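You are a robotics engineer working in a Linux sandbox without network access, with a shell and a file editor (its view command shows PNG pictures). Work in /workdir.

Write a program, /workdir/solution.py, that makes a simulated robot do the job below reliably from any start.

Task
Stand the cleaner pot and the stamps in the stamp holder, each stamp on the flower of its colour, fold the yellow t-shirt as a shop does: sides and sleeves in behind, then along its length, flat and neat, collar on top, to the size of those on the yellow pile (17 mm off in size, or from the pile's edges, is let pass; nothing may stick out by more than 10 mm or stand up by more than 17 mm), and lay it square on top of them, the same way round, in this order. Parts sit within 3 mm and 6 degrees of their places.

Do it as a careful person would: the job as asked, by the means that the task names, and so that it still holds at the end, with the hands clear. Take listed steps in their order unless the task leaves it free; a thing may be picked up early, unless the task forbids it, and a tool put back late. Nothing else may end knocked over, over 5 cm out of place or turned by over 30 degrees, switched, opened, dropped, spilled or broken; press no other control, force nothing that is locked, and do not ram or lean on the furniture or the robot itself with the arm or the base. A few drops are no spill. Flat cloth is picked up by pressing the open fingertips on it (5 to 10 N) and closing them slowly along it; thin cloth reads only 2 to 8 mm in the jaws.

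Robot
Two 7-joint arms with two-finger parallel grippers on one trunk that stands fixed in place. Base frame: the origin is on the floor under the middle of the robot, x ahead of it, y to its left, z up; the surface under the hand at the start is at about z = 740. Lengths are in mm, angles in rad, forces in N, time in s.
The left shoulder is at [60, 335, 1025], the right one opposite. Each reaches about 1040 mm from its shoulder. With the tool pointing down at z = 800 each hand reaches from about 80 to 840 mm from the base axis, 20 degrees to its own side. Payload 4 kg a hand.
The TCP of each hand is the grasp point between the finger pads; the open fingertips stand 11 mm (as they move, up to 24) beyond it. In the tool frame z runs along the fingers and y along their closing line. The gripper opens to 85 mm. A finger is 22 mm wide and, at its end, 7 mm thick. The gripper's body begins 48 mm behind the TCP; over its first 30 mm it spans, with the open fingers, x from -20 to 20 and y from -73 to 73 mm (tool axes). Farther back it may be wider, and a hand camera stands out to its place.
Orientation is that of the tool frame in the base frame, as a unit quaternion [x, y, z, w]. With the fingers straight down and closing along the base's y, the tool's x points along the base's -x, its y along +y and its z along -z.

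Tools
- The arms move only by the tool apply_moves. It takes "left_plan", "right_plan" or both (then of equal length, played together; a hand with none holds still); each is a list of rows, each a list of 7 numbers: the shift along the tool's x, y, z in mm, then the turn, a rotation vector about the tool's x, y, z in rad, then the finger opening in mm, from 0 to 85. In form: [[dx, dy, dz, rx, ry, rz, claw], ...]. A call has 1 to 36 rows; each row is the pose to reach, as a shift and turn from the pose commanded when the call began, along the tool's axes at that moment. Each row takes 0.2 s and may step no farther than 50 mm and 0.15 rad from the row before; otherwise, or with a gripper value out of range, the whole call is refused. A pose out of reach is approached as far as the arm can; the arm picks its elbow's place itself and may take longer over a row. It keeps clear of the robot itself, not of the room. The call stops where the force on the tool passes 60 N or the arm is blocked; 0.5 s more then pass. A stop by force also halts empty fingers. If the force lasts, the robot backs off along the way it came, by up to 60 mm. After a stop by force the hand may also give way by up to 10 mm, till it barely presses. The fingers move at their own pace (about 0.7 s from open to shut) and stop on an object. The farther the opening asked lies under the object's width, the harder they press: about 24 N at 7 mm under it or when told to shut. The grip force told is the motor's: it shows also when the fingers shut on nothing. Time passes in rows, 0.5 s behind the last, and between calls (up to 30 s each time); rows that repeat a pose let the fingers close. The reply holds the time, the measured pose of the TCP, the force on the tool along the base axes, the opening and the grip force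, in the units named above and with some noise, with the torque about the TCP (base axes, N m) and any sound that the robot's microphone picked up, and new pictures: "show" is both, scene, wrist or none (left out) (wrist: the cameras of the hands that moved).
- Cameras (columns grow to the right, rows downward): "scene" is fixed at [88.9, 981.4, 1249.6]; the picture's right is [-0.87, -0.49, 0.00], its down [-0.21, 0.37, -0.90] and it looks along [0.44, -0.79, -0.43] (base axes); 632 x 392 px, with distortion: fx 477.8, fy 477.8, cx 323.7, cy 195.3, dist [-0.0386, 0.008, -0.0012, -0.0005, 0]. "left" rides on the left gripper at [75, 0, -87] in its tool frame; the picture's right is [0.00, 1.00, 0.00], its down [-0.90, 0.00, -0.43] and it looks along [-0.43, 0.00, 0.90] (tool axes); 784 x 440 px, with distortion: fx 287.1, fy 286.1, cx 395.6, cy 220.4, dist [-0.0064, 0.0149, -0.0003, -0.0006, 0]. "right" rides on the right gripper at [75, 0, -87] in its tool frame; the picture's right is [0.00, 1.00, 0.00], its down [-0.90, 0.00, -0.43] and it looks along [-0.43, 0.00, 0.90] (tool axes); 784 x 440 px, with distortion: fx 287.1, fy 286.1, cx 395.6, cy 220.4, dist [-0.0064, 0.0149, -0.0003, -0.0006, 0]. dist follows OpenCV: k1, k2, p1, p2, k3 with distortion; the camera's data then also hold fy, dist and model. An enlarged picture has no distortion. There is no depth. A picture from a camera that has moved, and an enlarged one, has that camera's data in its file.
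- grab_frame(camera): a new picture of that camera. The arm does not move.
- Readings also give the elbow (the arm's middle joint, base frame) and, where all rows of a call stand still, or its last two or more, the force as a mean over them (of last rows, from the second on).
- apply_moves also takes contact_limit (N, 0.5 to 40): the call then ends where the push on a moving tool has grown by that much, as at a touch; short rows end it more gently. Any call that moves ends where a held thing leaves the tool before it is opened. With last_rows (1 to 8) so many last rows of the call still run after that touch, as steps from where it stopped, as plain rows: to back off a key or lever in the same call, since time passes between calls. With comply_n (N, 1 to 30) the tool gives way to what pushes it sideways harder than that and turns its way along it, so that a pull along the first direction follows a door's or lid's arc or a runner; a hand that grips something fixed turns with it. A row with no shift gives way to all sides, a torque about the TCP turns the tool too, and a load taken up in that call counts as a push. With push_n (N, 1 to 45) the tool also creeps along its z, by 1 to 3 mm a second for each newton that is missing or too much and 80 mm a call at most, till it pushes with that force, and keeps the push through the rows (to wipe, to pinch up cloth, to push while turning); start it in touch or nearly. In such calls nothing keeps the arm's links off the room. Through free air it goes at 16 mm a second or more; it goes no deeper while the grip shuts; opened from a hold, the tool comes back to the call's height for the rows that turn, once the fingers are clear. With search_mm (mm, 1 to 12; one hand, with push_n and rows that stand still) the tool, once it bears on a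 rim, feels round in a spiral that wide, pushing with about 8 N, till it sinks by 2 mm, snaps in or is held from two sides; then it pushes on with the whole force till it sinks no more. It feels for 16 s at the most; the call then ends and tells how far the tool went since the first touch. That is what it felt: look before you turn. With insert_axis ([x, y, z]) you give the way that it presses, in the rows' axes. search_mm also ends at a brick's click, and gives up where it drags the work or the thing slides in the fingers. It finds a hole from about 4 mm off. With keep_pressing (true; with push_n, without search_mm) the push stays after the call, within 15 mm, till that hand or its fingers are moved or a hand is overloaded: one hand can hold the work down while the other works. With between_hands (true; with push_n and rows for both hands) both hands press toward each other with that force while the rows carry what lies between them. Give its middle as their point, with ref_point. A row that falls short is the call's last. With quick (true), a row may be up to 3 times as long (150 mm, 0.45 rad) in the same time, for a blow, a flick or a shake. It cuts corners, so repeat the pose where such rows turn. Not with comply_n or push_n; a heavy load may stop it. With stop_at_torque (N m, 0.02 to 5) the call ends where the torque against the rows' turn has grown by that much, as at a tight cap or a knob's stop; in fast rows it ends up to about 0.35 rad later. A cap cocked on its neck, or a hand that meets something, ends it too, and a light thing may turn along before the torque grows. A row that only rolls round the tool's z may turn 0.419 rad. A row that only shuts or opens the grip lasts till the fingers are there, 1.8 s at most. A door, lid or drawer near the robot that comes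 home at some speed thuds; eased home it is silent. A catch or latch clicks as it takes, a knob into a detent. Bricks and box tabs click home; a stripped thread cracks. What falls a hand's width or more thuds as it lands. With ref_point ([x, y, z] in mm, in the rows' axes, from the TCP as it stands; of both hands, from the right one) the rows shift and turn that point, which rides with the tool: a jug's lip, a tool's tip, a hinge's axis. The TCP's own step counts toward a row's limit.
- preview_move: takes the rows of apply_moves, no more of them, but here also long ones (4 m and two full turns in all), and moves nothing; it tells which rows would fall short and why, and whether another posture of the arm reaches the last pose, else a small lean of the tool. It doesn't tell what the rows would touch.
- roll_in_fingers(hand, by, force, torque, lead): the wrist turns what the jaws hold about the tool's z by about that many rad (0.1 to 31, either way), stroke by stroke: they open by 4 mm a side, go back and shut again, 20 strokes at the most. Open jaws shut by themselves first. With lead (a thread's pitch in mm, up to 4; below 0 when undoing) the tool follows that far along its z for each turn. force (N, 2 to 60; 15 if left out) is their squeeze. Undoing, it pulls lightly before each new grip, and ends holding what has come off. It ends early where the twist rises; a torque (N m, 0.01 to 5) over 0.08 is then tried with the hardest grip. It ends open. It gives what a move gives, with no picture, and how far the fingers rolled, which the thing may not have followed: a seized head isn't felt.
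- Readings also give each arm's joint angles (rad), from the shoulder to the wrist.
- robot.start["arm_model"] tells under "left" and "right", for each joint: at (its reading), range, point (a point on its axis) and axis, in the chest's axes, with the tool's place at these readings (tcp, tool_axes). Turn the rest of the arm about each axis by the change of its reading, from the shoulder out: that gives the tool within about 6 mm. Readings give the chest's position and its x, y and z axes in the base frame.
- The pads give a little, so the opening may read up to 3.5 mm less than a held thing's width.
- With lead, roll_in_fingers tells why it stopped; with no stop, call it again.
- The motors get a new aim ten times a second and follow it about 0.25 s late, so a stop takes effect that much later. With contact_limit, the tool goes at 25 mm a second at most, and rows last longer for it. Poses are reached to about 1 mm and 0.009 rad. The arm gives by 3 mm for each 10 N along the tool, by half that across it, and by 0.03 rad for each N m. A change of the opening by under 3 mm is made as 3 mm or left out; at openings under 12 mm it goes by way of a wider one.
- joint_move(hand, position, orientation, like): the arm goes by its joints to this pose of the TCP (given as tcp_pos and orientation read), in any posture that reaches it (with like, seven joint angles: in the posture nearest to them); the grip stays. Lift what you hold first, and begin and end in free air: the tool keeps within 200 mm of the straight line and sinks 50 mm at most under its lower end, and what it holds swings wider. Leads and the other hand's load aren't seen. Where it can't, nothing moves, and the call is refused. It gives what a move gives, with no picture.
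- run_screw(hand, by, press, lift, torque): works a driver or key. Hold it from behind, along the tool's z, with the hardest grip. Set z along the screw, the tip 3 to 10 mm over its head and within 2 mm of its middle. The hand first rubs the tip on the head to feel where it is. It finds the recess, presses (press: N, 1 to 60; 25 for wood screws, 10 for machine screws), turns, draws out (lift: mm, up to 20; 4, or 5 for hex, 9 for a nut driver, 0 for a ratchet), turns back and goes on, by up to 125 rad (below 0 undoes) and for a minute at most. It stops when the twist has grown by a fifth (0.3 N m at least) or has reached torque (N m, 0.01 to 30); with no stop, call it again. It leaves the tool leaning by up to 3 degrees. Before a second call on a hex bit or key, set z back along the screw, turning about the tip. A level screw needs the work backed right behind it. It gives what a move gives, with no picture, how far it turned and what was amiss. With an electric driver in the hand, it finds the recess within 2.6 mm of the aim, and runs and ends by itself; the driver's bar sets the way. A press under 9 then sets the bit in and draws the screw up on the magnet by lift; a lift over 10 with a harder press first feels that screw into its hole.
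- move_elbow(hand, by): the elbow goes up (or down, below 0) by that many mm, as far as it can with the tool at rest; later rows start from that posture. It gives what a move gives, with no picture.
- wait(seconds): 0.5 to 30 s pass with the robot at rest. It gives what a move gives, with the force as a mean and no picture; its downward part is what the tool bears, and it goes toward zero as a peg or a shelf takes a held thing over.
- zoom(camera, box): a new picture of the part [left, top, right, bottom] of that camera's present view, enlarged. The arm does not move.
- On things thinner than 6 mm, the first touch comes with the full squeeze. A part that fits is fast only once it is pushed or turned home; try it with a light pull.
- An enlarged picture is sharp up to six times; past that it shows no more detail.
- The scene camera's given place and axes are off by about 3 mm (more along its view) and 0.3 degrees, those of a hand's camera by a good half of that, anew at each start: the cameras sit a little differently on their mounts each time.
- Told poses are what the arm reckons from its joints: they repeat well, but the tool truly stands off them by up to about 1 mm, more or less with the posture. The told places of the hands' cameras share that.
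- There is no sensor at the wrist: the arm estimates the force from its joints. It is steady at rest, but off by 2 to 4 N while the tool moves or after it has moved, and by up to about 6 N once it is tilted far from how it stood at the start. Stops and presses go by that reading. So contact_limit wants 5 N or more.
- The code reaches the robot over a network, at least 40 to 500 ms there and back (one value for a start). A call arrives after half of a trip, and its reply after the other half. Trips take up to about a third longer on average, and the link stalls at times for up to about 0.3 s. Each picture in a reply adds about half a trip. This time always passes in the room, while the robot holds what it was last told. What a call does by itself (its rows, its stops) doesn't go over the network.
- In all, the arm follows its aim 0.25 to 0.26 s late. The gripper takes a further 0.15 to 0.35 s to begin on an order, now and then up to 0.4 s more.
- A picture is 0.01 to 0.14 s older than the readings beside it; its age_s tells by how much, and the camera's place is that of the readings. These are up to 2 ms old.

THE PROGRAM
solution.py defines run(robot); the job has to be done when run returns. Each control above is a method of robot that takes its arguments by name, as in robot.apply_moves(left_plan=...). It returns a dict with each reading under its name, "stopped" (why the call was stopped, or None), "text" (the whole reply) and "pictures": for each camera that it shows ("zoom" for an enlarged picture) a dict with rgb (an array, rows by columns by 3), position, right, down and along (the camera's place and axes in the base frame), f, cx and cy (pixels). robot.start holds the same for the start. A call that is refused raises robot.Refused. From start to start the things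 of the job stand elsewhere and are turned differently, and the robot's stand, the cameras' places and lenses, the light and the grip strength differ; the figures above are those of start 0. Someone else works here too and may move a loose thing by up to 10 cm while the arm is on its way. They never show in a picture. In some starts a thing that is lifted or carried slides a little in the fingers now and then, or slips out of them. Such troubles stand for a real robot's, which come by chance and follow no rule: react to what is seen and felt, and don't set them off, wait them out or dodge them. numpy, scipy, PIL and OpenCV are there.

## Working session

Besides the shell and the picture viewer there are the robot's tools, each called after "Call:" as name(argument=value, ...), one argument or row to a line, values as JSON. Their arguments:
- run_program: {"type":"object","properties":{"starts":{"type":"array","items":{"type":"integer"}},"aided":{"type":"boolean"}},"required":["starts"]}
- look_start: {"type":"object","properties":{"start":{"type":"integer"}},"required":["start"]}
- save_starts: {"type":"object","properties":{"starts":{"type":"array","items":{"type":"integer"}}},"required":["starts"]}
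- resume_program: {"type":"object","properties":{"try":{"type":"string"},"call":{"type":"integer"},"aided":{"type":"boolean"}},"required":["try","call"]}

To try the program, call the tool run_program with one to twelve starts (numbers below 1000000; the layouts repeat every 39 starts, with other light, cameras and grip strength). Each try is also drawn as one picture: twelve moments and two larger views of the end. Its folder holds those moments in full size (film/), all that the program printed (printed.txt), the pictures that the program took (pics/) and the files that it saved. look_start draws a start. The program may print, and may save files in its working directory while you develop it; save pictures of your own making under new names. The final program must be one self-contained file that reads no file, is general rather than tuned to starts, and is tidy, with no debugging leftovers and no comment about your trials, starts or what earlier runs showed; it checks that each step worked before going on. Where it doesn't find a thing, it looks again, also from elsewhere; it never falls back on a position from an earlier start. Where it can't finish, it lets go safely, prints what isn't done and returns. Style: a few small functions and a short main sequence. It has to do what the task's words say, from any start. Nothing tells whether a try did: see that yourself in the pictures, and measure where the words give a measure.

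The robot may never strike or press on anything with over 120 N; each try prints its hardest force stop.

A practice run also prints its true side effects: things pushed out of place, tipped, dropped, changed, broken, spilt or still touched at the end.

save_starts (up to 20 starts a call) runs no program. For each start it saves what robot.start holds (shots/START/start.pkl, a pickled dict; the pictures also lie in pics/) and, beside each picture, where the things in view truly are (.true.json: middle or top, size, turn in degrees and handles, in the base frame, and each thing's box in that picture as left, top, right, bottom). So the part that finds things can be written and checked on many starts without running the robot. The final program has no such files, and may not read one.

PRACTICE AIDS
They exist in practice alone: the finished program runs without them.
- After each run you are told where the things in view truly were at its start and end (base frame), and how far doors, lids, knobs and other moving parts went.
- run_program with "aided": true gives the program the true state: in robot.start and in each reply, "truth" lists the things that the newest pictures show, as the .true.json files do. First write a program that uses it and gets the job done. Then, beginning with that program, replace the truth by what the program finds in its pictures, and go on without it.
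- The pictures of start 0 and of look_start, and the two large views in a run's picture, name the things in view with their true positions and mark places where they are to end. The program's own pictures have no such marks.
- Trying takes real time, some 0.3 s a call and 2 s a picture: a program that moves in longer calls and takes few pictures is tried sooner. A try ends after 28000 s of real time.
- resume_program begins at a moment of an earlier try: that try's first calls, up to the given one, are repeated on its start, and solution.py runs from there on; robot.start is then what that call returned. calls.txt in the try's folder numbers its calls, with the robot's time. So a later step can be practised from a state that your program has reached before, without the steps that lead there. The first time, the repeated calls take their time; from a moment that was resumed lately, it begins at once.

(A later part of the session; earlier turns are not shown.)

```bash
cd /workdir && cat dev/vis.py
```

```text
TABLE_COLOUR = np.array([95, 120, 145]) / 255
HUES = dict(red=1, orange=24, green=133, blue=220, purple=268, pink=329)
VIVID = dict(red=(0.4, 0.25), orange=(0.62, 0.38), green=(0.25, 0.15), blue=(0.5, 0.3), purple=(0.25, 0.15), pink=(0.15, 0.1))


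class Place:
    """A point and a heading: u runs along the heading, v to its left."""

    def __init__(self, origin, angle=0.0):
        self.origin, self.angle = np.array(origin, float), float(angle)

    def __call__(self, u=0.0, v=0.0, z=0.0):
        return self.origin + np.multiply.outer(u, heading(self.angle)) + np.multiply.outer(v, heading(self.angle + 90)) + np.multiply.outer(z, Z)

    def local(self, points):
        return (np.asarray(points) - self.origin) @ np.stack([heading(self.angle), heading(self.angle + 90)], 1)

    def moved(self, u=0.0, v=0.0, z=0.0, turn=0.0):
        return Place(self(u, v, z), self.angle + turn)


def box(length, width):
    return np.array([(1, 1), (1, -1), (-1, -1), (-1, 1)]) * (length / 2, width / 2)


def disc(radius):
    return radius * np.array([heading(a)[:2] for a in range(0, 360, 15)])


def solid(*slices):
    return np.vstack([np.c_[shape, np.full(len(shape), z)] for z, shape in slices])


def white_balance(rgb):
    """Gains that give the table, the bluest large thing in view, its usual colour."""
    pixels = rgb[:len(rgb) * 4 // 7].reshape(-1, 3) + 4.0
    pixels = pixels[pixels.sum(1) > 130]
    blueness = pixels[:, 2] / pixels[:, 0]
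    return TABLE_COLOUR / np.median(pixels[blueness > np.percentile(blueness, 70)], 0)


def exposed(rgb, gain):
    """The gains scaled so that the table has its usual brightness in this picture."""
    colours = Colours((rgb[::4, ::4] * gain).astype(np.float32))
    return gain * TABLE_COLOUR[2] / np.median(colours.val[colours.bare]) if colours.bare.mean() > 0.03 else gain


def sample(cam, pixels):
    return cv2.remap(cam["rgb"].astype(np.float32), pixels.astype(np.float32), None, cv2.INTER_LINEAR) * cam["gain"].astype(np.float32)


class Colours:
    def __init__(self, rgb):
        self.hue, self.sat, self.val = np.moveaxis(cv2.cvtColor(rgb, cv2.COLOR_RGB2HSV), -1, 0)
        self.bare = self.near(211, 24) & (self.sat > 0.2) & (self.sat < 0.5) & (self.val > 0.2)
        self.yellow = self.near(50, 13) & (self.sat > 0.33)
        self.brown = self.near(18, 22) & (self.sat > 0.2) & (self.val < 0.55)
        self.wood = self.near(27, 12) & (self.sat > 0.3)
        self.grey = (self.sat < 0.19) & (self.val > 0) & (self.val < 0.5)

    def near(self, hue, within):
        return np.abs(wrap(self.hue - hue)) < within

    def coloured(self, name):
        vivid = (self.sat > VIVID[name][0]) | (self.sat * self.val > VIVID[name][1])
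        return self.near(HUES[name] + (8 if name == "blue" else 0), 12 if name in ("red", "orange", "blue") else 22) & vivid & (self.val > 0.2)

    def knob(self, name):
        """As coloured, with the glare that takes the colour out of a pink knob."""
        return self.coloured(name) | (name == "pink") & self.near(290, 60) & (self.val > 0.7)


class Plan(Colours):
    """A picture laid flat on the level plane through a place; rows run along its u, columns along its v."""

    def __init__(self, cam, place, half, grain):
        self.place, self.grain = place, grain
        self.u, self.v = np.meshgrid(*(np.arange(-h, h + grain / 2, grain) for h in half), indexing="ij")
        points = place(self.u, self.v)
        pixels = project(cam, points)
        rays = (points - cam["position"]) @ np.stack([cam["right"], cam["down"], cam["along"]], 1)
        between_fingers = (np.abs(rays[..., 0]) < (cam["claw"] / 270 - 0.01) * rays[..., 2]) & (rays[..., 1] < 0.5 * rays[..., 2])
        self.seen = np.all((pixels >= 0) & (pixels <= np.array(cam["rgb"].shape[1::-1]) - 1), -1) & ((rays[..., 1] < 0.13 * rays[..., 2]) | between_fingers)
        self.rgb = sample(cam, pixels) * self.seen[..., None]
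        super().__init__(self.rgb)

    def cloth(self):
        printed = np.any([self.coloured(c) for c in HUES], 0) | self.near(HUES["blue"] + 8, 10)
        return self.yellow & (self.val > 0.2) | printed & (self.share(self.yellow, disc(30)) > 0.2)

    def table(self):
        """The table top with all that stands on it."""
        _, parts, sizes, _ = cv2.connectedComponentsWithStats(cv2.morphologyEx(self.bare.astype(np.uint8), cv2.MORPH_OPEN, np.ones((5, 5))))
        sizes = np.r_[0, sizes[1:, cv2.CC_STAT_AREA]]
        points, top = cv2.findNonZero((sizes > 0.15 * sizes.max()).astype(np.uint8)[parts]), np.zeros(parts.shape, np.uint8)
        return top > 0 if points is None else cv2.fillConvexPoly(top, cv2.convexHull(points), 1) > 0

    def share(self, mask, outline, angle=0.0, rim=0.0):
        """For each point, the share of an outline laid there (with rim: of a band around it) that the mask fills."""
        n = int((np.hypot(*outline.T).max() + rim) / self.grain) + 2
        corners = Place((0, 0, 0), angle)(*outline.T)[:, 1::-1] / self.grain + n
        kernel = cv2.fillPoly(np.zeros((2 * n + 1,) * 2, np.uint8), [np.round(corners * 16).astype(np.int32)], 1, shift=4)
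        if rim:
            away = cv2.distanceTransform(1 - kernel, cv2.DIST_L2, 5) * self.grain
            kernel = (away > rim / 2) & (away <= rim)
        return cv2.filter2D(mask.astype(np.float32), -1, kernel.astype(np.float32) / kernel.sum(), borderType=cv2.BORDER_CONSTANT)

    def peak(self, score, angle=0.0):
        i = np.unravel_index(np.argmax(score), score.shape)
        return float(score[i]), self.place.moved(self.u[i], self.v[i], turn=angle)

    def match(self, mask, outline, angles, rim):
        """The place where the mask fills the outline best and least of what lies around it, and a score up to 1."""
        peaks = [self.peak(self.share(mask, outline, a) - self.share(mask, outline, a, rim), a) for a in angles]
        return max(peaks, key=lambda peak: peak[0])


def fit_outline(cam, corners, place, reach, any_height=False):
    """Shifts and turns a convex solid until its outline meets the edges against the table. Gives the share that does."""
    for span in reach * np.array([1, 1, 0.5, 0.5, 0.25, 0.25]):
        ring = corners[cv2.convexHull(project(cam, place(*corners.T)).astype(np.float32), returnPoints=False).ravel()]
        along = np.r_[0, np.cumsum(np.linalg.norm(np.roll(ring, -1, 0) - ring, axis=1))]
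        points, ahead = (np.stack([np.interp(along[-1] * steps(160) + d, along[:-1], c, period=along[-1]) for c in ring.T]) for d in (0, 0.1))
        pixels = project(cam, place(*points))
        normal = (project(cam, place(*ahead)) - pixels)[:, ::-1] * (1, -1)
        normal /= np.linalg.norm(normal, axis=1, keepdims=True)
        scale = cam["f"] / ((place.origin - cam["position"]) @ cam["along"])
        offsets = np.arange(-span * scale - 4, span * scale + 4, 0.5)
        line = cv2.blur(sample(cam, pixels[:, None] + offsets[:, None] * normal[:, None]), (3, 1))
        colours, warm = Colours(line), np.log((line[..., 0] + 0.03) / (line[..., 2] + 0.03))
        if corners is POT:
            edge = np.linalg.norm(line[:, 8:-2] - line[:, 2:-8], axis=2) * (colours.bare | colours.yellow)[:, 10:]
        else:
            edge = (warm[:, 2:-8] - warm[:, 8:-2]) * (warm[:, :-10] > 0.15) * np.where(colours.bare, 0.3, 0.15 * (warm < 0))[:, 10:]
        crest = np.maximum(edge - 0.7 * edge.max(1, keepdims=True), 0) * (np.abs(np.arange(edge.shape[1]) - edge.argmax(1)[:, None]) < 8)
        miss, found = crest @ offsets[5:-5] / (crest.sum(1) + 1e-9) / scale, edge.max(1) > 0.04
        slopes = np.stack([((project(cam, place.moved(*step)(*points)) - pixels) * normal).sum(1) / scale for step in np.diag([1, 1, any_height, 1])], 1)
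        fit = least_squares(lambda x: np.r_[(slopes @ x - miss)[found], 0.05 * x], np.zeros(4), loss="cauchy", f_scale=span / 5)
        place = place.moved(*fit.x)
    return float(np.mean(found & (np.abs(slopes @ fit.x - miss) < 0.8))), place


HOLDER = solid((0, box(190, 184)), (22, box(190, 184)))
BLOCK = solid((0.5, box(31, 39)), (2, box(32, 40)), (15, box(32, 40)), (16, box(30, 38)))
POT = solid((0.5, disc(19.5)), (46, disc(20.5)), (57.5, disc(20.5)))
POT_POCKET, POCKETS, POCKET_FLOOR = (62, 0), [(u, v) for u in (0, -66) for v in (58, 0, -58)], 13


def on_table(place):
    return Place(np.r_[place.origin[:2], TABLE], place.angle)


def whole_table(cam, height, grain):
    return Plan(cam, Place((650, cam["position"][1], TABLE + height)), (500, 600), grain)


def spot_edge(cam):
    """How far ahead the table begins."""
    plan = whole_table(cam, 0, 4)
    return min(plan.place(plan.u, plan.v)[plan.table()][:, 0], default=None)


def spot_holder(cam):
    plan = whole_table(cam, 20, 4)
    score, place = plan.match(plan.brown & plan.table(), box(190, 184), range(-45, 45, 5), 30)
    return on_table(place) if score > 0.5 else None


def read_labels(cam, place):
    """How plainly the least plain flower shows, the flowers' colours pocket by pocket, and the place."""
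    plans = [Plan(cam, place.moved(u, v, POCKET_FLOOR), (12, 12), 0.5) for u, v in POCKETS]
    shares = np.array([[plan.coloured(c).mean() for c in HUES] for plan in plans])
    pockets, colours = linear_sum_assignment(-shares)
    return shares[pockets, colours].min(), [list(HUES)[c] for c in colours], place


def spot_bare_patch(cam, shoulders, holder):
    plan = whole_table(cam, 0, 4)
    points = plan.place(plan.u, plan.v)
    free = (plan.share(plan.bare, disc(48)) > 0.99) & (plan.share(plan.bare | plan.cloth(), disc(72)) > 0.97) & np.any(holder.local(points) < (0, -340), -1)
    farthest = np.max([np.linalg.norm((points - s)[..., :2], axis=-1) for s in shoulders], 0)
    score, place = plan.peak(free * (865 - farthest))
    return place if score > 0 else None


def spot_room(cam, shoulder):
    plan = whole_table(cam, 0, 4)
    away = np.linalg.norm((plan.place(plan.u, plan.v) - shoulder)[..., :2], axis=-1)
    score, place = plan.peak((plan.share(plan.bare, disc(55)) > 0.99) * (plan.share(plan.bare, disc(130)) - np.abs(away - 540) / 1500) * (away < 690))
    return place if score > 0 else None


def clear_of_prints(plan, holder, name):
    """Where no picture can be taken for the thing: the leaflet behind the holder shows them all, the t-shirt the stamps' colours."""
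    u, v = np.moveaxis(holder.local(plan.place(plan.u, plan.v)), -1, 0)
    return (u < 100) | (v < -300) if name == "pot" else (u < 120) & (v > -310)


def match_lying(plan, name, where):
    """Where the pot or a stamp lies on its side, heading for its top, and a score up to 1."""
    if name == "pot":
        white = (plan.sat < 0.19) & (plan.val > 0.5)
        parts = (plan.grey, box(8, 30) + (8, 0), 0), (white, box(40, 32) - (21, 0), 0), (~white, box(58, 42) - (15, 0), 24)
    else:
        parts = (plan.knob(name), disc(10), 0), (plan.wood & (plan.val > 0.4), box(14, 28) - (30, 0), 0)
    peaks = (plan.peak(np.prod([plan.share(mask, shape, a, rim) for mask, shape, rim in parts], 0) * where, a) for a in range(-180, 180, 10))
    return max(peaks, key=lambda peak: peak[0])


def match_standing(plan, name, where=1):
    """Where the lid of the pot or the knob of a stamp shows from above, and a score up to 1."""
    top, shape = (plan.grey, disc(19)) if name == "pot" else (plan.knob(name), disc(11))
    foot = 1 if name == "pot" else plan.share(plan.wood, disc(22)) > 0.3
    return plan.peak((plan.share(top, shape) - 0.5 * plan.share(top, shape, rim=12)) * foot * where)


def spot_stamp(cam, colour, holder):
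    plan = whole_table(cam, 42, 2)
    knob, there = plan.coloured(colour), holder.local(plan.place(plan.u, plan.v))
    alone = (plan.share(plan.bare, disc(30), rim=30) > 0.25) & (plan.share(plan.wood, disc(26)) > 0.1)
    score, place = plan.peak((plan.share(knob, disc(12)) - 0.5 * plan.share(knob, disc(12), rim=18)) * alone * (np.abs(there).max(-1) > 105) * (there[..., 0] < 120))
    return on_table(place) if score > 0.3 else None


def spot_pot(cam, holder, near=None):
    plan = Plan(cam, near.moved(z=55), (80, 80), 1) if near else whole_table(cam, 55, 2)
    alone = (plan.share(plan.bare | plan.yellow, disc(25), rim=36) > 0.47) & clear_of_prints(plan, holder, "pot") & (plan.share(plan.table(), disc(20)) > 0.5)
    score, place = plan.peak((plan.share(plan.grey, disc(20)) - plan.share(plan.grey, disc(20), rim=20)) * alone)
    return on_table(place) if score > 0.65 else None


def knob_colour(cam, place):
    plan = Plan(cam, place.moved(z=44), (13, 13), 0.5)
    inside = np.hypot(plan.u, plan.v) < 12
    shares = {c: plan.coloured(c)[inside].mean() for c in HUES}
    return max(shares, key=shares.get) if max(shares.values()) > 0.05 else None


def fit_stamp(cam, near):
    return max((fit_outline(cam, BLOCK, near.moved(turn=a), 10) for a in range(0, 180, 30)), key=lambda fit: fit[0])


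SHIRT = np.array([(0, 166), (260, 166), (248, 205), (342, 260), (408, 140), (450, 53), (435, 0)])
SHIRT = np.vstack([SHIRT, SHIRT[-2::-1] * (1, -1)]) - (232, 0)
PILE, PILE_TOP = (229, 189), 35
PRINT = dict(red=(42, 0), pink=(0, 0), orange=(13, 40), blue=(13, -40))


def fit_shirt(cam, near=None):
    plan = Plan(cam, near.moved(z=4), (300, 320), 1.5) if near else whole_table(cam, 4, 5)
    score, place = plan.match(plan.cloth(), SHIRT, np.arange(-5, 5.1, 0.5) if near else range(-180, 180, 6), 24)
    return on_table(place) if score > (0.85 if near else 0.55) else None


def fit_print(plan, angles):
    """The place of the flower print, at its middle flower and heading for the collar, and a score up to 1."""
    flowers = {c: plan.near(HUES[c], 16) & (plan.sat > 0.12) & (plan.share(plan.yellow, disc(45)) > 0.2) for c in PRINT}
    return max((plan.peak(sum(plan.share(flowers[c], disc(19) + at, a) for c, at in PRINT.items()) / len(PRINT), a) for a in angles), key=lambda peak: peak[0])


def spot_pile(cam):
    plan = whole_table(cam, PILE_TOP, 4)
    score, place = plan.match(plan.cloth(), box(*PILE), range(-90, 90, 6), 30)
    return place if score > 0.55 else None


def fit_pile(cam, near):
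    _, rough = fit_print(Plan(cam, near, (170, 170), 2), range(0, 360, 6))
    score, flower = fit_print(Plan(cam, rough, (80, 80), 0.8), np.arange(-6, 6.1, 0.5))
    return Place(flower(71), wrap(flower.angle)) if score > 0.55 else None


def cloth_points(plan, apart=None):
    """The points of the largest piece of cloth in a plan, leaving out the pile at the place apart."""
    mask = plan.cloth()
    if apart:
        mask &= np.any(np.abs(apart.local(plan.place(plan.u, plan.v))) > np.array(PILE) / 2 + 3, -1)
    rims = cv2.findContours(cv2.morphologyEx(mask.astype(np.uint8), cv2.MORPH_OPEN, np.ones((3, 3))), cv2.RETR_EXTERNAL, cv2.CHAIN_APPROX_NONE)[0]
    filled = cv2.drawContours(np.zeros(mask.shape, np.uint8), sorted(rims, key=cv2.contourArea)[-1:], -1, 1, -1) > 0
    if filled.sum() < 5000:
        raise Undone("the t-shirt is not where it was laid")
    return plan.place(plan.u[filled], plan.v[filled])


class Cloth:
    """Points of cloth, one to the square millimetre, measured in the axes of a place."""

    def __init__(self, points, place):
        self.points, self.place, self.uv = points, place, place.local(points)

    def corner(self, u, v):
        return self.uv[np.argsort(self.uv @ (u, v))[-5:]].mean(0)

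    def span(self, axis, at=None, band=8):
        """The least and greatest coordinate along an axis, overall or about where the other one is at."""
        off = np.zeros(len(self.uv)) if at is None else np.abs(self.uv[:, 1 - axis] - at)
        return np.percentile(self.uv[off <= off.min() + band, axis], (0.2, 99.8))

    def squared(self):
        """The same, measured along its middle line from the middle of its rear edge."""
        rear, front = self.span(0)
        stations = np.linspace(rear + 25, front - 50, 8)
        slope, offset = np.polyfit(stations, [self.span(1, u).mean() for u in stations], 1)
        middle = self.place.moved(0, offset, turn=np.degrees(np.arctan(slope)))
        return Cloth(self.points, middle.moved(Cloth(self.points, middle).span(0, 0, 70)[0]))
```

```bash
cd /workdir && cat dev/task1.py
```

```text
LIFT = 78


class Thing:
    """The pot or a stamp: its height, where it is gripped, how wide it is there, and where it was last seen."""

    def __init__(self, name):
        self.name, self.is_pot, self.place = name, name == "pot", None
        self.solid, self.top, self.waist, self.width = (POT, 58, 44, 40.5) if self.is_pot else (BLOCK, 48, 35, 23.7)
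        self.label, self.ahead = ("cleaner pot", 70) if self.is_pot else (name + " stamp", -130)

    def grip(self, place, lean, height=None, depth=12):
        p = pose(place(z=self.waist if height is None else height), place.angle + 180, self.width + (30 if self.is_pot else 22), lean * heading(place.angle))
        return backed(p, -depth)

    def turns(self, arm, place):
        """The ways round in which the thing may stand at a place, the handiest first."""
        ahead = bearing(place.origin - arm.shoulder)
        angles = ahead + np.array([0, 30, -30, 60, -60]) if self.is_pot else [wrap(place.angle, 180)]
        return [Place(place.origin, a) for a in angles]

    def plan(self, arm, sources, targets):
        """The least lean of the hand with which it reaches both a source and a target: strain, lean, source, target."""
        def best(places, lean):
            return min(((max(0, *(arm.strain(raised(self.grip(p, lean), z)) for z in (0, LIFT))), p) for p in places), key=lambda b: b[0])
        plans = [(best(sources, lean), best(targets, lean), lean) for lean in TILTS[:90:3] if lean > -25]
        return min(((max(a[0], b[0]), lean, a[1], b[1]) for a, b, lean in plans), key=lambda plan: plan[0])

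    def spot(self, cam, holder):
        """Roughly where the thing is, standing on the table or fallen."""
        standing = spot_pot(cam, holder) if self.is_pot else spot_stamp(cam, self.name, holder)
        return standing or (self.spot_fallen(cam, holder) or [None])[0]

    def spot_fallen(self, cam, holder, near=None):
        """The place of its waist and whether it lies, if it lies on its side or stands on the holder or the t-shirt; else None."""
        found = []
        for base, lying in ((0, True), (22, True), (3, False), (18, False)):
            height = base + (self.width / 2 if lying else self.top - 5)
            plan = Plan(cam, on_table(near).moved(z=height, turn=-near.angle), (110, 110), 1) if near else whole_table(cam, height, 2)
            on_holder = np.abs(holder.local(plan.place(plan.u, plan.v))).max(-1) < 93
            beside = plan.share(plan.bare | plan.yellow if lying else plan.yellow, disc(30), rim=36) > 0.3
            score, place = (match_lying if lying else match_standing)(plan, self.name, on_holder if base > 10 else ~on_holder & beside & clear_of_prints(plan, holder, self.name))
            found.append((score, place if lying else place.moved(z=self.waist - self.top + 5), lying))
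        score, place, lying = max(found, key=lambda f: f[0])
        return (place, lying) if score > 0.7 else None

    def fit(self, cam, near, holder=None):
        """The exact place in a close picture, or None. With the holder given, near may be rough."""
        if holder and self.is_pot:
            near = spot_pot(cam, holder, near)
        if near is None:
            return None
        share, place = fit_stamp(cam, near) if holder and not self.is_pot else fit_outline(cam, self.solid, near, 8 if self.is_pot else 5)
        return place if share > 0.4 and (self.is_pot or knob_colour(cam, place) == self.name) else None

    def stands_at(self, cam, pocket):
        score, top = match_standing(Plan(cam, pocket.moved(z=self.top - 3), (45, 45), 0.5), self.name)
        return score > 0.6 and np.hypot(*pocket.local(top())) < 4

    def is_held(self, rig, hand):
        return abs(rig.width(hand) - self.width) < 3.5


class Holder:
    def __init__(self, rig):
        self.rig = rig
        cam = self.find()
        _, fitted = fit_outline(cam, HOLDER, self.place, 5, any_height=True)
        rig.nearer["left"] += (TABLE - fitted.origin[2]) / cam["along"][2]
        score, colours, self.place = max((read_labels(cam, self.place.moved(turn=a)) for a in (0, 90, 180, -90)), key=lambda r: r[0])
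        if score < 0.15:
            raise Undone("the flowers in the stamp holder cannot be made out")
        self.pockets = dict(zip(["pot"] + colours, [POT_POCKET] + POCKETS))

    def look(self, reach=6):
        """A close picture of the holder, or None if it is not in its place."""
        self.rig.travel(left=self.rig.arms["left"].viewpoint(self.place(), 290))
        cam = self.rig.look("left", self.place(), 125)
        return cam if self.refit(cam, reach) else None

    def find(self, angle=0.0):
        for _ in range(3):
            rough = self.rig.search(["left"], spot_holder, "stamp holder")
            self.place = Place(rough.origin, angle + wrap(rough.angle - angle, 90))
            if cam := self.look(12):
                return cam
        raise Undone("the stamp holder cannot be made out")

    def refit(self, cam, reach=6):
        share, place = fit_outline(cam, HOLDER, self.place, reach)
        if share > 0.25:
            self.place = place
        return share > 0.25

    def pocket(self, thing):
        return self.place.moved(*self.pockets[thing.name], POCKET_FLOOR)

    def lacks(self, things):
        cam = self.look() or self.find(self.place.angle)
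        return [thing for thing in things if not thing.stands_at(cam, self.pocket(thing))]


def carried(p, source, target):
    """The pose that a hand comes to as what it holds goes from one place to another."""
    turn = Place((0, 0, 0), target.angle - source.angle)
    return pose(target(*source.local(p[:3]), p[2] - source.origin[2]), p[5] + turn.angle, p[6], turn(*p[3:5]))


def held_place(rig, hand, thing, place, p):
    """Where the thing is now, which was at a place when the hand had the pose p."""
    now = rig.at(hand)
    near = Place(now[:3] + (turn_of(now) * turn_of(p).inv()).apply(place.origin - p[:3]), place.angle + now[5] - p[5])
    share, fitted = fit_outline(rig.look(hand, near(z=15), 40), thing.solid, near, 4)
    return fitted if share > 0.15 else near


def lift(rig, hand, thing):
    """Shuts the fingers on a thing and lifts it. Gives the pose of the grip, or None, with the fingers open, if it is not held."""
    opening = rig.claw[hand]
    rig.go({hand: [raised(rig.at(hand), claw=0)] * 2})
    gripped = rig.at(hand)
    if thing.is_held(rig, hand) and rig.go({hand: raised(gripped, LIFT)}) and thing.is_held(rig, hand):
        return gripped
    rig.go({hand: [raised(rig.at(hand), claw=opening)] * 2})
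    return None


def pick(rig, hand, thing, targets, holder):
    """Lifts a standing thing. Gives the place where it hangs and the target that suits the grip, or None if it was not there."""
    arm, above = rig.arms[hand], thing.top - thing.waist + 20
    rig.travel(**{hand: arm.eased(pose(thing.place(z=thing.top + 55), 180 + thing.turns(arm, thing.place)[0].angle * thing.is_pot, 85))})
    place = thing.fit(rig.look(hand, thing.place(z=25), 60), thing.place, holder)
    if place is None:
        return None
    _, lean, source, target = thing.plan(arm, thing.turns(arm, place), targets)
    rig.go({hand: [raised(thing.grip(source, lean), z) for z in (LIFT, above + 4)]})
    place = thing.fit(rig.look(hand, source(z=25), 50), source)
    if place is None:
        return None
    place = Place(place.origin, source.angle if thing.is_pot else place.angle)
    grip = thing.grip(place, lean)
    if not rig.go({hand: [raised(grip, above), grip]}, contact_limit=12) or (gripped := lift(rig, hand, thing)) is None:
        return None
    held = held_place(rig, hand, thing, place, gripped)
    return Place(held.origin, place.angle if thing.is_pot else held.angle), target


def lower(rig, hand, p, above):
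    """Lowers a hand gently till what it holds touches. Gives how far above the pose that was."""
    rig.go({hand: [raised(rig.at(hand), 5), raised(p, above), raised(p, above)]})
    rig.go({hand: raised(p, above)})
    rig.go({hand: raised(p, -3)}, step=1.5, contact_limit=6)
    return rig.at(hand)[2] - p[2]


def seat(rig, thing, p):
    """Lowers a thing into its pocket; where it rests on the rim, tries a little to each side."""
    for shift in (0, (-1.2, 0, 0), (0, -1.2, 0), (0, 1.2, 0), (1.2, 0, 0)):
        above = lower(rig, "left", moved(p, shift), 14)
        if above < 4 or above > 11:
            break
    return above < 4 and thing.is_held(rig, "left")


def release(rig, hand, thing):
    p = raised(rig.at(hand), claw=thing.width + (20 if thing.is_pot else 12))
    rig.go({hand: [p, p, raised(p, 45), rig.arms[hand].eased(raised(p, LIFT))]})


def set_down(rig, hand, thing, p):
    """Puts a thing on the table with the hand in the pose p. False if it was lost on the way."""
    rig.travel(**{hand: raised(p, LIFT, 0)})
    held = thing.is_held(rig, hand)
    if held:
        lower(rig, hand, raised(p, claw=0), 12)
    release(rig, hand, thing)
    return held


def bring_nearer(rig, thing, holder):
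    """The right hand puts a thing on a bare patch of table that the left one reaches too. Gives that place, or None."""
    shoulders = [a.shoulder for a in rig.arms.values()]
    patch = rig.search(["right"], lambda cam: spot_bare_patch(cam, shoulders, holder.place), "room for the " + thing.label, (holder.place(-170)[0], 40, 540))
    picked = pick(rig, "right", thing, thing.turns(rig.arms["right"], patch), holder.place)
    return patch if picked and set_down(rig, "right", thing, carried(rig.at("right"), *picked)) else None


def insert(rig, thing, holder):
    """The left hand takes a thing to its pocket; if it does not sink in there, it is put back. False if it was not found standing."""
    picked = pick(rig, "left", thing, [holder.pocket(thing)], holder.place)
    if picked is None:
        return False
    held, lifted = picked[0], rig.at("left")
    rig.travel(left=raised(carried(lifted, held, holder.pocket(thing)), LIFT - POCKET_FLOOR))
    if thing.is_held(rig, "left") and holder.refit(rig.look("left")) and seat(rig, thing, carried(lifted, held, holder.pocket(thing))):
        release(rig, "left", thing)
    else:
        set_down(rig, "left", thing, raised(lifted, -LIFT))
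    return True


def transfer(rig, hand, thing, start, end):
    rig.travel(**{hand: raised(start, LIFT)})
    rig.go({hand: raised(start, 45)})
    rig.go({hand: start}, contact_limit=10)
    return lift(rig, hand, thing) is not None and set_down(rig, hand, thing, end)


def rescue(rig, hand, thing, holder):
    """Takes a fallen thing to a roomy patch of table and, if it lies, turns it upright there. Gives that place, or None."""
    arm, waist = rig.arms[hand], thing.place
    for distance in (320, 220):
        fallen = thing.spot_fallen(rig.view(hand, waist(), distance), holder, waist)
        if fallen is None:
            return None
        waist, lying = fallen
    room = rig.search([hand], lambda cam: spot_room(cam, arm.shoulder), "room for the " + thing.label, (560, 540, 520))
    turns, depth, height = np.arange(-180, 181, 20), thing.width / 4, thing.width / 2 if lying else thing.waist
    start = arm.easiest(arm.eased(thing.grip(waist.moved(turn=wrap(waist.angle, 180) - waist.angle + a), 0, 0, depth)) for a in (0, -180, 180))
    ways = [(carried(start, waist, room.moved(z=height, turn=waist.angle + a)), thing.grip(room.moved(turn=wrap(waist.angle + a)), -30, height, depth)) for a in turns]
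    end, again = min(ways, key=lambda way: max(arm.strain(raised(p, LIFT)) for p in way))
    upright = min((thing.grip(room.moved(turn=a), 60, depth=depth) for a in turns), key=lambda p: arm.strain(raised(p, LIFT)))
    return room if transfer(rig, hand, thing, start, end) and (not lying or transfer(rig, hand, thing, again, upright)) else None


def advance(rig, thing, holder):
    """Takes a thing one step toward its pocket. Gives its new place on the table, if that is known."""
    hands = HANDS[::-1] if thing.is_pot else HANDS
    thing.place = on_table(thing.place or rig.search(hands, lambda cam: thing.spot(cam, holder.place), thing.label, (holder.place(thing.ahead)[0], 335, 540)))
    away = {hand: np.linalg.norm((thing.place.origin - arm.shoulder)[:2]) for hand, arm in rig.arms.items()}
    if away["left"] > 870:
        return bring_nearer(rig, thing, holder) or rescue(rig, "right", thing, holder.place)
    return None if insert(rig, thing, holder) else rescue(rig, min(away, key=away.get), thing, holder.place)


def fill_holder(rig):
    holder = Holder(rig)
    things, tries = [Thing(name) for name in holder.pockets], Counter()
    while lacking := holder.lacks(things):
        thing = lacking[0]
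        tries[thing] += 1
        if tries[thing] > 10:
            raise Undone(f"the {thing.label} is not in the holder")
        thing.place = advance(rig, thing, holder)
    return holder.place
```

```bash
cd /workdir && cat dev/task2.py && cat dev/wrap.py
```

```text
FIRST_FOLD, WIDTH, LENGTH = 99, 186, 220
P = dict(wipe2=24)


def find_pile(rig):
    for distance in (360, 420, 300):
        rough = rig.search(["right"], spot_pile, "yellow pile", (540, 400, 540))
        pile = fit_pile(rig.view("right", rough(), distance), rough)
        if pile:
            return pile
    raise Undone("the yellow pile cannot be made out")


def find_shirt(rig):
    """The place of the spread t-shirt: the middle of its hem, heading for the collar."""
    for hand in ("right", "left", "right"):
        rough = rig.search([hand], fit_shirt, "t-shirt", (600, 20, 600))
        shirt = fit_shirt(rig.view(hand, rough(-15), 600), rough)
        if shirt:
            return shirt.moved(SHIRT[0, 0])
    raise Undone("the t-shirt does not lie spread out")


def measure(rig, hand, place, length, across, pile, height=6):
    """Looks down on the cloth that runs ahead from a place."""
    middle = place.moved(length / 2, np.mean(across), height)
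    cam = rig.view(hand, middle(), 1.35 * np.ptp(across) + 30)
    return Cloth(cloth_points(Plan(cam, middle, (length / 2 + 50, np.ptp(across) / 2 + 30), 1), pile), place)


def follow(rig, path):
    return rig.go({h: [poses[h] for poses in path] for h in path[0]})


def pinch(rig, grips, inward=None, least=1.5, force=7, over=8):
    """Presses the open fingertips on the cloth and closes them; at an edge, the inner finger stays where it is. Lets go if it holds too little."""
    rig.travel(**{h: rig.arms[h].eased(backed(p, 80)) for h, p in grips.items()})
    if rig.go({h: [backed(p, over + by) for by in (30, 10, 0)] for h, p in grips.items()}):
        plans = {}
        for h, p in grips.items():
            sweep = np.sign(rig.in_tool(h, inward[h])[1]) * np.linalg.norm(inward[h]) if inward else 0
            closing = [(p[6] - w, w if w >= 12 else 0) for w in np.r_[np.arange(p[6] - 4, 0, -4), 0, 0, 0]]
            plans[h + "_plan"] = [[0, sweep * shut / 2, 0, 0, 0, 0, float(w)] for shut, w in [(0, p[6])] * (4 + over // 5) + closing]
        rig.claw.update(dict.fromkeys(grips, 0))
        if not rig.play(push_n=force, **plans):
            rig.go({h: [rig.at(h)] * 2 for h in grips})
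        if holds(rig, grips, least):
            return True
    let_go(rig, grips, 26)
    return False


def holds(rig, hands, least):
    return all(least <= rig.width(h) < 14 for h in hands)


def let_go(rig, hands, opening=18, wipe=None):
    """Opens the fingers and draws them off the cloth, sideways first by the wipe, which strokes a pinched edge flat."""
    at = {h: raised(rig.at(h), claw=opening) for h in hands}
    off = {h: rig.arms[h].eased(moved(p, wipe[h] if wipe else 0)) for h, p in at.items()}
    rig.go({h: [at[h], backed((at[h] + p) / 2, 1), backed(p, 6), backed(p, 25), rig.arms[h].eased(raised(backed(p, 25), 50))] for h, p in off.items()})


def swing(rig, ends, rises, n=14):
    """Takes the hands over an arc to their end poses."""
    starts = {h: rig.at(h) for h in ends}

    def on_arc(h, t):
        a, b = starts[h], ends[h]
        return np.r_[a[:3] + (b - a)[:3] * (1 - np.cos(np.pi * t)) / 2 + rises[h] * np.sin(np.pi * t) * Z, (a + (b - a) * ease(1.3 * t))[3:6], 0]
    return follow(rig, [{h: rig.arms[h].eased(on_arc(h, t)) for h in ends} for t in steps(n)])


def between(a, b, t):
    return Place(a() + (b() - a()) * t, a.angle + (b.angle - a.angle) * t)


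def bar(rig, middle, lean=0, claw=0, way=None):
    """Poses for the hands at the two ends of the t-shirt's length, closing across it."""
    along, tilt = heading(middle.angle), lean * heading(middle.angle + 90)
    right = rig.arms["right"].eased(pose(middle(182), middle.angle + 180, claw, tilt), way)
    ahead = right[3:5] @ along[:2]
    aside = np.clip(ahead, max(ahead - 25, 0), max(ahead - 25, 28)) * along
    return dict(left=rig.arms["left"].eased(pose(middle(-182), middle.angle + 180, claw, tilt + aside), way), right=right)


def lay_face_down(rig, line, body, strip):
    """Lifts the t-shirt, held along its first fold, till it hangs, and lays it out face down with that side and sleeve on its back."""
    a, b = line.moved(0, 60 * body, 385), strip.moved(214, 275, 385)
    path = [bar(rig, between(a, b, s).moved(0, 60 * body * (ease(t) - 1), 381 * (ease(0.1 + 0.9 * t) - 1)), 35 * s)
            for t, s in zip(steps(26) * 26 / 12, ease(steps(26) * 1.25 - 0.25))]
    down = [(275, 385)] * 3 + [(277, 367), (275, 353), (267, 340), (249, 325), (224, 305)] + [(224 - 295 * t, 305 - 289 * t) for t in steps(12)] + [(-91, 12)]
    follow(rig, path + [bar(rig, strip.moved(214, v, z), 35) for v, z in down])
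    let_go(rig, HANDS)


def turn_over(rig, strip):
    for _ in range(3):
        line = find_shirt(rig).moved(216, FIRST_FOLD)
        if pinch(rig, bar(rig, line, claw=30, way=heading(line.angle))):
            return lay_face_down(rig, line, -1, strip)
    raise Undone("the t-shirt cannot be picked up")


def lay_again(rig, cloth, strip):
    """Takes the t-shirt up by its first fold, so that it hangs out smooth, and lays it out anew."""
    rear = cloth.corner(-1, -1)[0]
    a, b = (strip(u, cloth.span(1, u)[0] + 12) for u in (rear + 30, rear + 385))
    line = Place((a + b) / 2 + 4 * heading(strip.angle), bearing(b - a))
    if pinch(rig, bar(rig, line, claw=40, way=heading(line.angle)), dict.fromkeys(HANDS, heading(line.angle + 90)), over=14):
        lay_face_down(rig, line.moved(0, 16), 1, strip)


def lies_flat(cloth):
    """Whether the t-shirt lies with one side folded and the other spread out."""
    near, hem, cuff = cloth.corner(-1, -1), cloth.corner(-1, 1), cloth.corner(0.27, 0.96)
    widths = [np.ptp(cloth.span(1, near[0] + u)) for u in (25, 110, 200)]
    return np.abs(np.r_[hem - near - (0, 255), cuff - near - (330, 340)]).max() < 25 and np.ptp(widths) < 14


def is_strip(cloth):
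    """Whether the cloth is a straight strip as wide as the shirts on the pile."""
    edges = np.array([cloth.span(1, u) for u in np.linspace(15, cloth.span(0)[1] - 45, 12)])
    return np.abs(edges - (-WIDTH / 2, WIDTH / 2)).max() < 9


def fold_side(rig, cloth):
    """Folds the far side and its sleeve over, by the corners of the hem and the cuff."""
    strip, back = cloth.place, -heading(cloth.place.angle + 90)
    corners = cloth.corner(-1, 1) + (16, -3), cloth.corner(0.27, 0.96) - (2, 9)
    grips, ends, rises = {}, {}, {}
    for h, (u, v), yaw, claw, bend, z in zip(HANDS, corners, (strip.angle + 180, strip.angle + 344), (36, 36), (24, 34), (12, 18)):
        near = cloth.span(1, u)[0]
        grips[h] = rig.arms[h].eased(pose(strip(u, v), yaw, claw), heading(yaw + 180))
        ends[h] = pose(strip(u, 2 * (near + WIDTH) + bend - v + claw / 2 - 18, z), yaw, 0, -40 * back)
        rises[h] = 0.8 * (v - near - WIDTH)
    if not pinch(rig, grips, dict.fromkeys(HANDS, back)):
        return False
    swing(rig, ends, rises)
    let_go(rig, HANDS, wipe=dict(left=12 * back, right=P["wipe2"] * back))
    return True


def fold_sides(rig, strip, pile):
    turn_over(rig, strip)
    for _ in range(4):
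        cloth = measure(rig, "right", strip, 450, (-110, 260), pile)
        if lies_flat(cloth):
            if not fold_side(rig, cloth):
                continue
            cloth = measure(rig, "right", strip, 450, (-125, 125), pile)
            if is_strip(cloth.squared()):
                return cloth.squared()
        lay_again(rig, cloth, strip)
    raise Undone("the t-shirt's sides are not folded neatly")


def fold_length(rig, cloth, attempt):
    """Folds the collar end over onto the hem, by the edges of the shoulders; each attempt takes a deeper bite."""
    strip, collar, claw = cloth.place, cloth.span(0)[1], 40 + 4 * attempt
    grips, ends, inward = {}, {}, {}
    for h, v, splay in (("right", 75, 0), ("left", -70, 25)):
        inward[h], across = -heading(strip.angle - splay), heading(strip.angle - splay + 90)
        tip = strip(cloth.span(0, v - 7 * (h == "left"), 4)[1], v, 3) + (8 + 4 * attempt) * inward[h]
        lean = max(0, grips["right"][3]) + 9 if grips else 0
        grips[h] = rig.arms[h].eased(pose(tip, strip.angle + 270 - splay, claw, (4 + 2 * attempt) * inward[h] + lean * across), across)
        u, v = strip.local(tip + claw / 2 * inward[h])
        lean = max(0, ends["right"][3]) + 16 if ends else 0
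        ends[h] = rig.arms[h].eased(pose(strip(2 * (collar - LENGTH) - 37 - u, v, 22), strip.angle + 270 + splay, 0, (lean, 5)))
    if not pinch(rig, grips, inward, 2, 10, 15):
        return False
    swing(rig, ends, dict.fromkeys(HANDS, 80), 18)
    let_go(rig, HANDS, 24, dict.fromkeys(HANDS, -20 * heading(strip.angle)))
    return True


def corner_grip(arm, cloth, hem):
    """A pose for pinching all layers at a side of the collar end; the fingers point inward as far as the arm allows."""
    packet, side = cloth.place, arm.side
    front, inward = heading(packet.angle), -side * heading(packet.angle + 90)
    u = min(cloth.corner(1, side)[0], hem) - 20
    tip = packet(u, cloth.span(1, u)[int(side > 0)] - side * 26, 4)
    return arm.easiest(pose(tip, packet.angle + 180, 64, roll * inward + lean * front) for limit, roll in ((24, 12), (45, 9), (55, 6)) for lean in TILTS[:2 * limit])


def stack(rig, cloth, hem, pile):
    """Lifts the folded t-shirt by the sides of its collar end and draws it onto the pile; the right hand goes on alone where the left cannot follow."""
    packet = cloth.place
    if not pinch(rig, {h: corner_grip(arm, cloth, packet.local(hem)[0]) for h, arm in rig.arms.items()}, None, 5, 12, 30):
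        return False
    held = {h: packet.local(rig.at(h)[:3]) + (0, 3 * arm.side) for h, arm in rig.arms.items()}
    hang, upright = np.mean([u for u, _ in held.values()]), np.pi / 2

    def hands(fold, u, z, slope=0.0):
        front, left = heading(fold.angle), heading(fold.angle + 90)
        lean = 12 + np.sin(slope) * np.clip((fold(u)[0] - 240) / 5.7, 0, 28)
        tips = {h: fold(u + (at - hang) * np.cos(slope), v, z + (at - hang) * np.sin(slope)) for h, (at, v) in held.items()}
        return {h: arm.eased(pose(tips[h], fold.angle + 180, 0, lean * front - 14 * arm.side * left)) for h, arm in rig.arms.items()}

    def lay(fold):
        descent = [hands(fold, (hang - 35) * t - 10, hang + 45 - (hang + 15) * t, upright * (1 - t)) for t in np.r_[0, 0, steps(12)]]
        return follow(rig, descent + [hands(fold, hang - 45 * (1 - t), 30 - 8 * t) for t in steps(6)])
    goals = [pile.moved(-LENGTH / 2 - 0.67 * short, 7 + 0.74 * short) for short in range(0, 100, 5)]
    goal = next((g for g in goals if np.hypot(*hands(g, hang, 22)["left"][3:5]) < 55), goals[-1])
    a, b = packet.moved(15, 0, hang + 80), goal.moved(-10, 0, hang + 45)
    rise = [hands(packet, 15 + (hang - 10) * np.cos(t), 10 + (hang + 70) * np.sin(t), t) for t in steps(9) * upright]
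    arrived = follow(rig, rise + [hands(between(a, b, t), 0, 0, upright) for t in ease(steps(20))])
    outward = {h: 12 * arm.side * heading((goal if arrived else packet).angle + 90) for h, arm in rig.arms.items()}
    if lay(goal if arrived else packet) and arrived and goal is not goals[0]:
        let_go(rig, ["left"], 26, outward)
        rig.go({"right": hands(goals[0], hang, 22)["right"]}, step=8)
    let_go(rig, [h for h in HANDS if rig.claw[h] == 0], 26, outward)
    return arrived


def fold_shirt(rig, holder):
    edge, pile = rig.search(["right"], spot_edge, "table's edge", (540, 400, 540)), find_pile(rig)
    room = holder(0, -92)[1] - 52, pile()[1] + 585
    strip = Place((max(480, edge + 122), min(room[0], max(room[1], 190)), TABLE), -90)
    cloth = fold_sides(rig, strip, pile)
    for attempt in range(4):
        if fold_length(rig, cloth, attempt):
            break
        cloth = measure(rig, "right", strip, 450, (-125, 125), pile).squared()
    else:
        raise Undone("the t-shirt is not folded along its length")
    for attempt in range(4):
        if stack(rig, measure(rig, "left", cloth.place.moved(200, turn=180), LENGTH, (-125, 125), pile, 12).squared(), cloth.place(), pile):
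            break
    else:
        raise Undone("the t-shirt is not on the pile")
    rig.view("right", pile(), 380, pile.angle + 180)


def run(robot):
    rig = Rig(robot)
    try:
        for hand, arm in rig.arms.items():
            rig.jump(hand, arm.parked)
        fold_shirt(rig, fill_holder(rig))
    except Undone as undone:
        print("Not done:", undone)
    rig.travel()


# ---- dev wrapper
import time, pickle, inspect, functools
np.set_printoptions(precision=1, suppress=True, linewidth=220)
T0 = time.time(); _p = print; _log = open('log.txt', 'w'); REC = []; G = {}
def print(*a, **k):
    if str(a[0]).startswith('Not done'): _p(*a)
    _p(*a, file=_log); _log.flush()
KEY = {(400, 541): 0, (552, 621): 1, (398, 452): 2, (386, 388): 3, (401, 403): 4, (333, 562): 5, (352, 396): 6, (336, 517): 7, (444, 577): 8, (433, 594): 9, (376, 505): 10, (349, 375): 11, (464, 371): 12, (514, 565): 13, (415, 442): 14, (444, 487): 15, (379, 442): 16, (468, 467): 17, (503, 541): 18, (480, 456): 19, (457, 510): 20, (379, 431): 21, (307, 425): 22, (536, 365): 23, (520, 453): 24, (426, 487): 25, (304, 340): 26, (409, 368): 27, (493, 490): 28, (313, 452): 29, (482, 420): 30, (515, 540): 31, (413, 539): 32, (472, 506): 33, (330, 434): 34, (410, 354): 35, (416, 332): 36, (567, 612): 37, (372, 547): 38}
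def layout(robot):
    t = next((t for t in robot.start.get('truth') or [] if t['name'].startswith('red')), None)
    return KEY[min(KEY, key=lambda k: np.linalg.norm(np.array(k) - t['centre'][:2]))] if t else -1
def short(x):
    if isinstance(x, Place): return f'P({x.origin[0]:.1f},{x.origin[1]:.1f},{x.origin[2]:.0f},{x.angle:.1f})'
    if isinstance(x, Thing): return x.name
    if isinstance(x, Cloth):
        if x.span(1)[1] < 180: x = x.squared()
        r, f = x.span(0)
        return f'Cloth {short(x.place)} area {len(x.uv)} u {r:.0f}..{f:.0f} v ' + ' '.join('%.0f:%.0f..%.0f' % (u, *x.span(1, u)) for u in np.linspace(r + 15, f - 45, 5)) + ' ends ' + ' '.join('%d:%.0f..%.0f' % (v, *x.span(0, v, 4)) for v in (-74, 0, 74))
    if isinstance(x, (tuple, list)): return '(' + ' '.join(map(short, x)) + ')'
    if isinstance(x, dict): return '{cam}' if 'rgb' in x else '{' + ' '.join(f'{k}:{short(v)}' for k, v in x.items()) + '}'
    if isinstance(x, (float, np.floating)): return f'{x:.2f}'
    return '' if isinstance(x, (Rig, Holder)) else str(x)
def stage(): return '/'.join(f.function for f in inspect.stack(0)[::-1] if f.function in STAGES)
def traced(name, owner=None, args=False, after=None):
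    f = getattr(owner, name) if owner else globals()[name]
    @functools.wraps(f)
    def g(*a, **k):
        r = f(*a, **k); rig = G['rig']
        print(f"[{rig.read['time']:.0f}s {time.time()-T0:.0f}r #{G['n']}] {name}", short(a) if args else '', '->', short(r), after(rig, *a) if after else '')
        return r
    setattr(owner, name, g) if owner else globals().__setitem__(name, g)
STAGES = ('find_pile', 'find_shirt', 'measure', 'stack', 'search', 'held_place', 'pick', 'insert', 'find', 'fold_shirt', 'bring_nearer', 'lacks', 'rescue', 'advance', 'set_down', 'transfer')
class Spy:
    def __init__(s, robot): s.r = robot; s.start = robot.start; s.Refused = robot.Refused
    def __getattr__(s, name):
        def call(**k):
            G['n'] += 1
            try: r = getattr(s.r, name)(**k)
            except s.Refused as e: print('  !! refused', f"#{G['n']}", name, stage(), str(e)[:200]); raise
            if r.get('truth'): G['truth'] = r['truth']
            odd = [l[:230] for l in r['text'].split('\n') if 'out of reach' in l]
            if (r.get('stopped') and 'contact_limit' not in k) or odd: print('  !!', f"#{G['n']}", name, stage(), r.get('stopped'), odd, r['left_elbow'], r['right_elbow'], r['left_tcp_pos'], r['right_tcp_pos'])
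            return r
        return call
_look = Rig.look
def look(self, hand, centre=None, radius=None):
    cam = _look(self, hand, centre, radius)
    REC.append(dict(tag=stage(), n=G['n'], hand=hand, cam=cam, truth=G.pop('truth', None), at=self.at(hand), width=self.width(hand))); G['last'] = REC[-1]
    pickle.dump(REC[-1], open('rec.pkl', 'ab'))
    return cam
Rig.look = look
_init = Rig.__init__
def init(self, robot): _init(self, robot); G['rig'] = self
Rig.__init__ = init
def true_of(word, full=False):
    t = next((t for t in G['last']['truth'] or [] if t['name'].startswith(word)), None)
    return t and (t if full else [t[k] for k in (('top_z',) if 'corners' in t else ('centre', 'yaw', 'tilt'))])
def snap(rig, c, r=300, word=''):
    cam = rig.robot.start['pictures']['scene']; m = project(cam, c); k = r * cam["f"] / np.linalg.norm(np.asarray(c) - cam["position"]); h, w = cam["rgb"].shape[:2]
    z = rig.robot.zoom(camera="scene", box=[int(max(0, m[0] - k)), int(max(0, m[1] - k * .62)), int(min(w, m[0] + k)), int(min(h, m[1] + k * .62))])
    T = G.pop('truth', None); pickle.dump(dict(tag='snap', n=G['n'], cam=z['pictures']['zoom'], truth=T), open('rec.pkl', 'ab'))
    if word and not any(t['name'].startswith(word) for t in T or []): rig.robot.grab_frame(camera='left'); T = G.pop('truth', None)
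    return next((t for t in T or [] if t['name'].startswith(word)), None)
hands_of = lambda rig, *a: ' '.join(f'{h[0]}{rig.at(h)[:6]} w{rig.width(h)}' for h in HANDS)
traced('fit', Thing, after=lambda rig, t, *a: (t.name, true_of('cleaner' if t.is_pot else t.name)))
traced('refit', Holder, after=lambda rig, h, *a: (short(h.place), round(rig.nearer['left'], 1), true_of('stamp holder')))
traced('search', Rig); traced('lower', after=lambda rig, r, h, p, a: ((rig.at(h) - p)[:6], rig.width(h)))
_lift = lift
def lift(rig, hand, thing):
    if not stage().endswith('transfer'): return _lift(rig, hand, thing)
    a = rig.at(hand); rig.look(hand); rig.go({hand: [raised(a, claw=0)] * 2}); w = rig.width(hand); rig.look(hand); rig.claw[hand] = a[6]
    r = _lift(rig, hand, thing); rig.look(hand); print('lift', a[:6], w, rig.width(hand), r is not None, true_of('cleaner' if thing.is_pot else thing.name)); return r
traced('lacks', Holder); traced('spot_fallen', Thing, after=lambda rig, t, *a: (t.name, true_of('cleaner' if t.is_pot else t.name)))
traced('transfer', after=lambda rig, r, h, t, a, b: (h, a, b))
for n in ('insert', 'rescue', 'bring_nearer', 'find_shirt', 'lies_flat', 'is_strip', 'lay_again', 'held_place'): traced(n)
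traced('find_pile', after=lambda *a: true_of('folded')); traced('measure', after=lambda *a: true_of('yellow'))
_pinch = pinch
def pinch(rig, grips, *a, **k): G['grips'] = grips; return _pinch(rig, grips, *a, **k)
traced('holds', after=lambda rig, *a: ' '.join(f'{h[0]} aim{p[3:]} got{(rig.at(h) - p)[:3]} w{rig.width(h)} elb{np.array(rig.read[h + "_elbow"]).astype(int)}' for h, p in G['grips'].items()))
traced('follow', after=hands_of); 
_stack = stack
def stack(rig, cloth, hem, pile):
    global follow
    f = follow
    def g(rig, path):
        r = f(rig, path)
        t = snap(rig, pile(-100, 0, 90) if len(path) > 20 else pile(0, 0, 20), 220, 'yellow')
        if t: print('hang' if len(path) > 20 else 'laid', pile.local(t['corners']).ravel(), np.array(t['corners'])[:, 2], [pile.local(rig.at(h)[:3]) for h in HANDS])
        if len(path) <= 20: rig.look('left'); rig.look('right')
        return r
    follow = g; r = _stack(rig, cloth, hem, pile); follow = f; G['pile'] = pile
    return r
_travel = Rig.travel; RNG = np.random.default_rng(int(time.time() * 1e3) % 2**31); DROPPED = set()
def travel(rig, **goals):
    f = next((f for f in inspect.stack(0) if f.function in ('insert', 'bring_nearer')), None)
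    for h, p in goals.items():
        if f and P.get('drops') and rig.claw[h] == 0 and rig.width(h) > 15 and (name := f.frame.f_locals['thing'].name) not in DROPPED:
            DROPPED.add(name)
            if RNG.random() < P['drops'] or name == 'pot':
                a = rig.over(h, rig.at(h)); m = a + (rig.over(h, p) - a) * RNG.uniform(0.3, 1); m[3:5] += RNG.uniform(10, 45) * heading(RNG.uniform(0, 360))[:2]; m = rig.arms[h].eased(m)
                rig.go({h: [a, m]}); rig.go({h: [raised(m, claw=70)] * 3}); print('DROP', name, m)
    _travel(rig, **goals)
Rig.travel = travel
_fold_shirt = fold_shirt
def fold_shirt(rig, holder):
    if not P.get('drops'): _fold_shirt(rig, holder)
_run = run
def run(robot):
    G['n'] = 0; pickle.dump(dict(robot.start), open('start.pkl', 'wb')); n = layout(robot); P.update(VAR.get(n, {})); print('layout', n, P)
    try: _run(Spy(robot))
    except Exception: import traceback; print(traceback.format_exc()); _p('CRASH', traceback.format_exc()[-200:]); return
    if 'pile' in G:
        pile = G['pile']; t = true_of('yellow', True); snap(G['rig'], pile(), 170)
        if t: print('onpile', pile.local(t['corners']).ravel(), 'hem', pile.local(t['own_corners'][:2]).ravel(), 'neck', pile.local(t['neck']), t['top_z'], true_of('folded'))
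```

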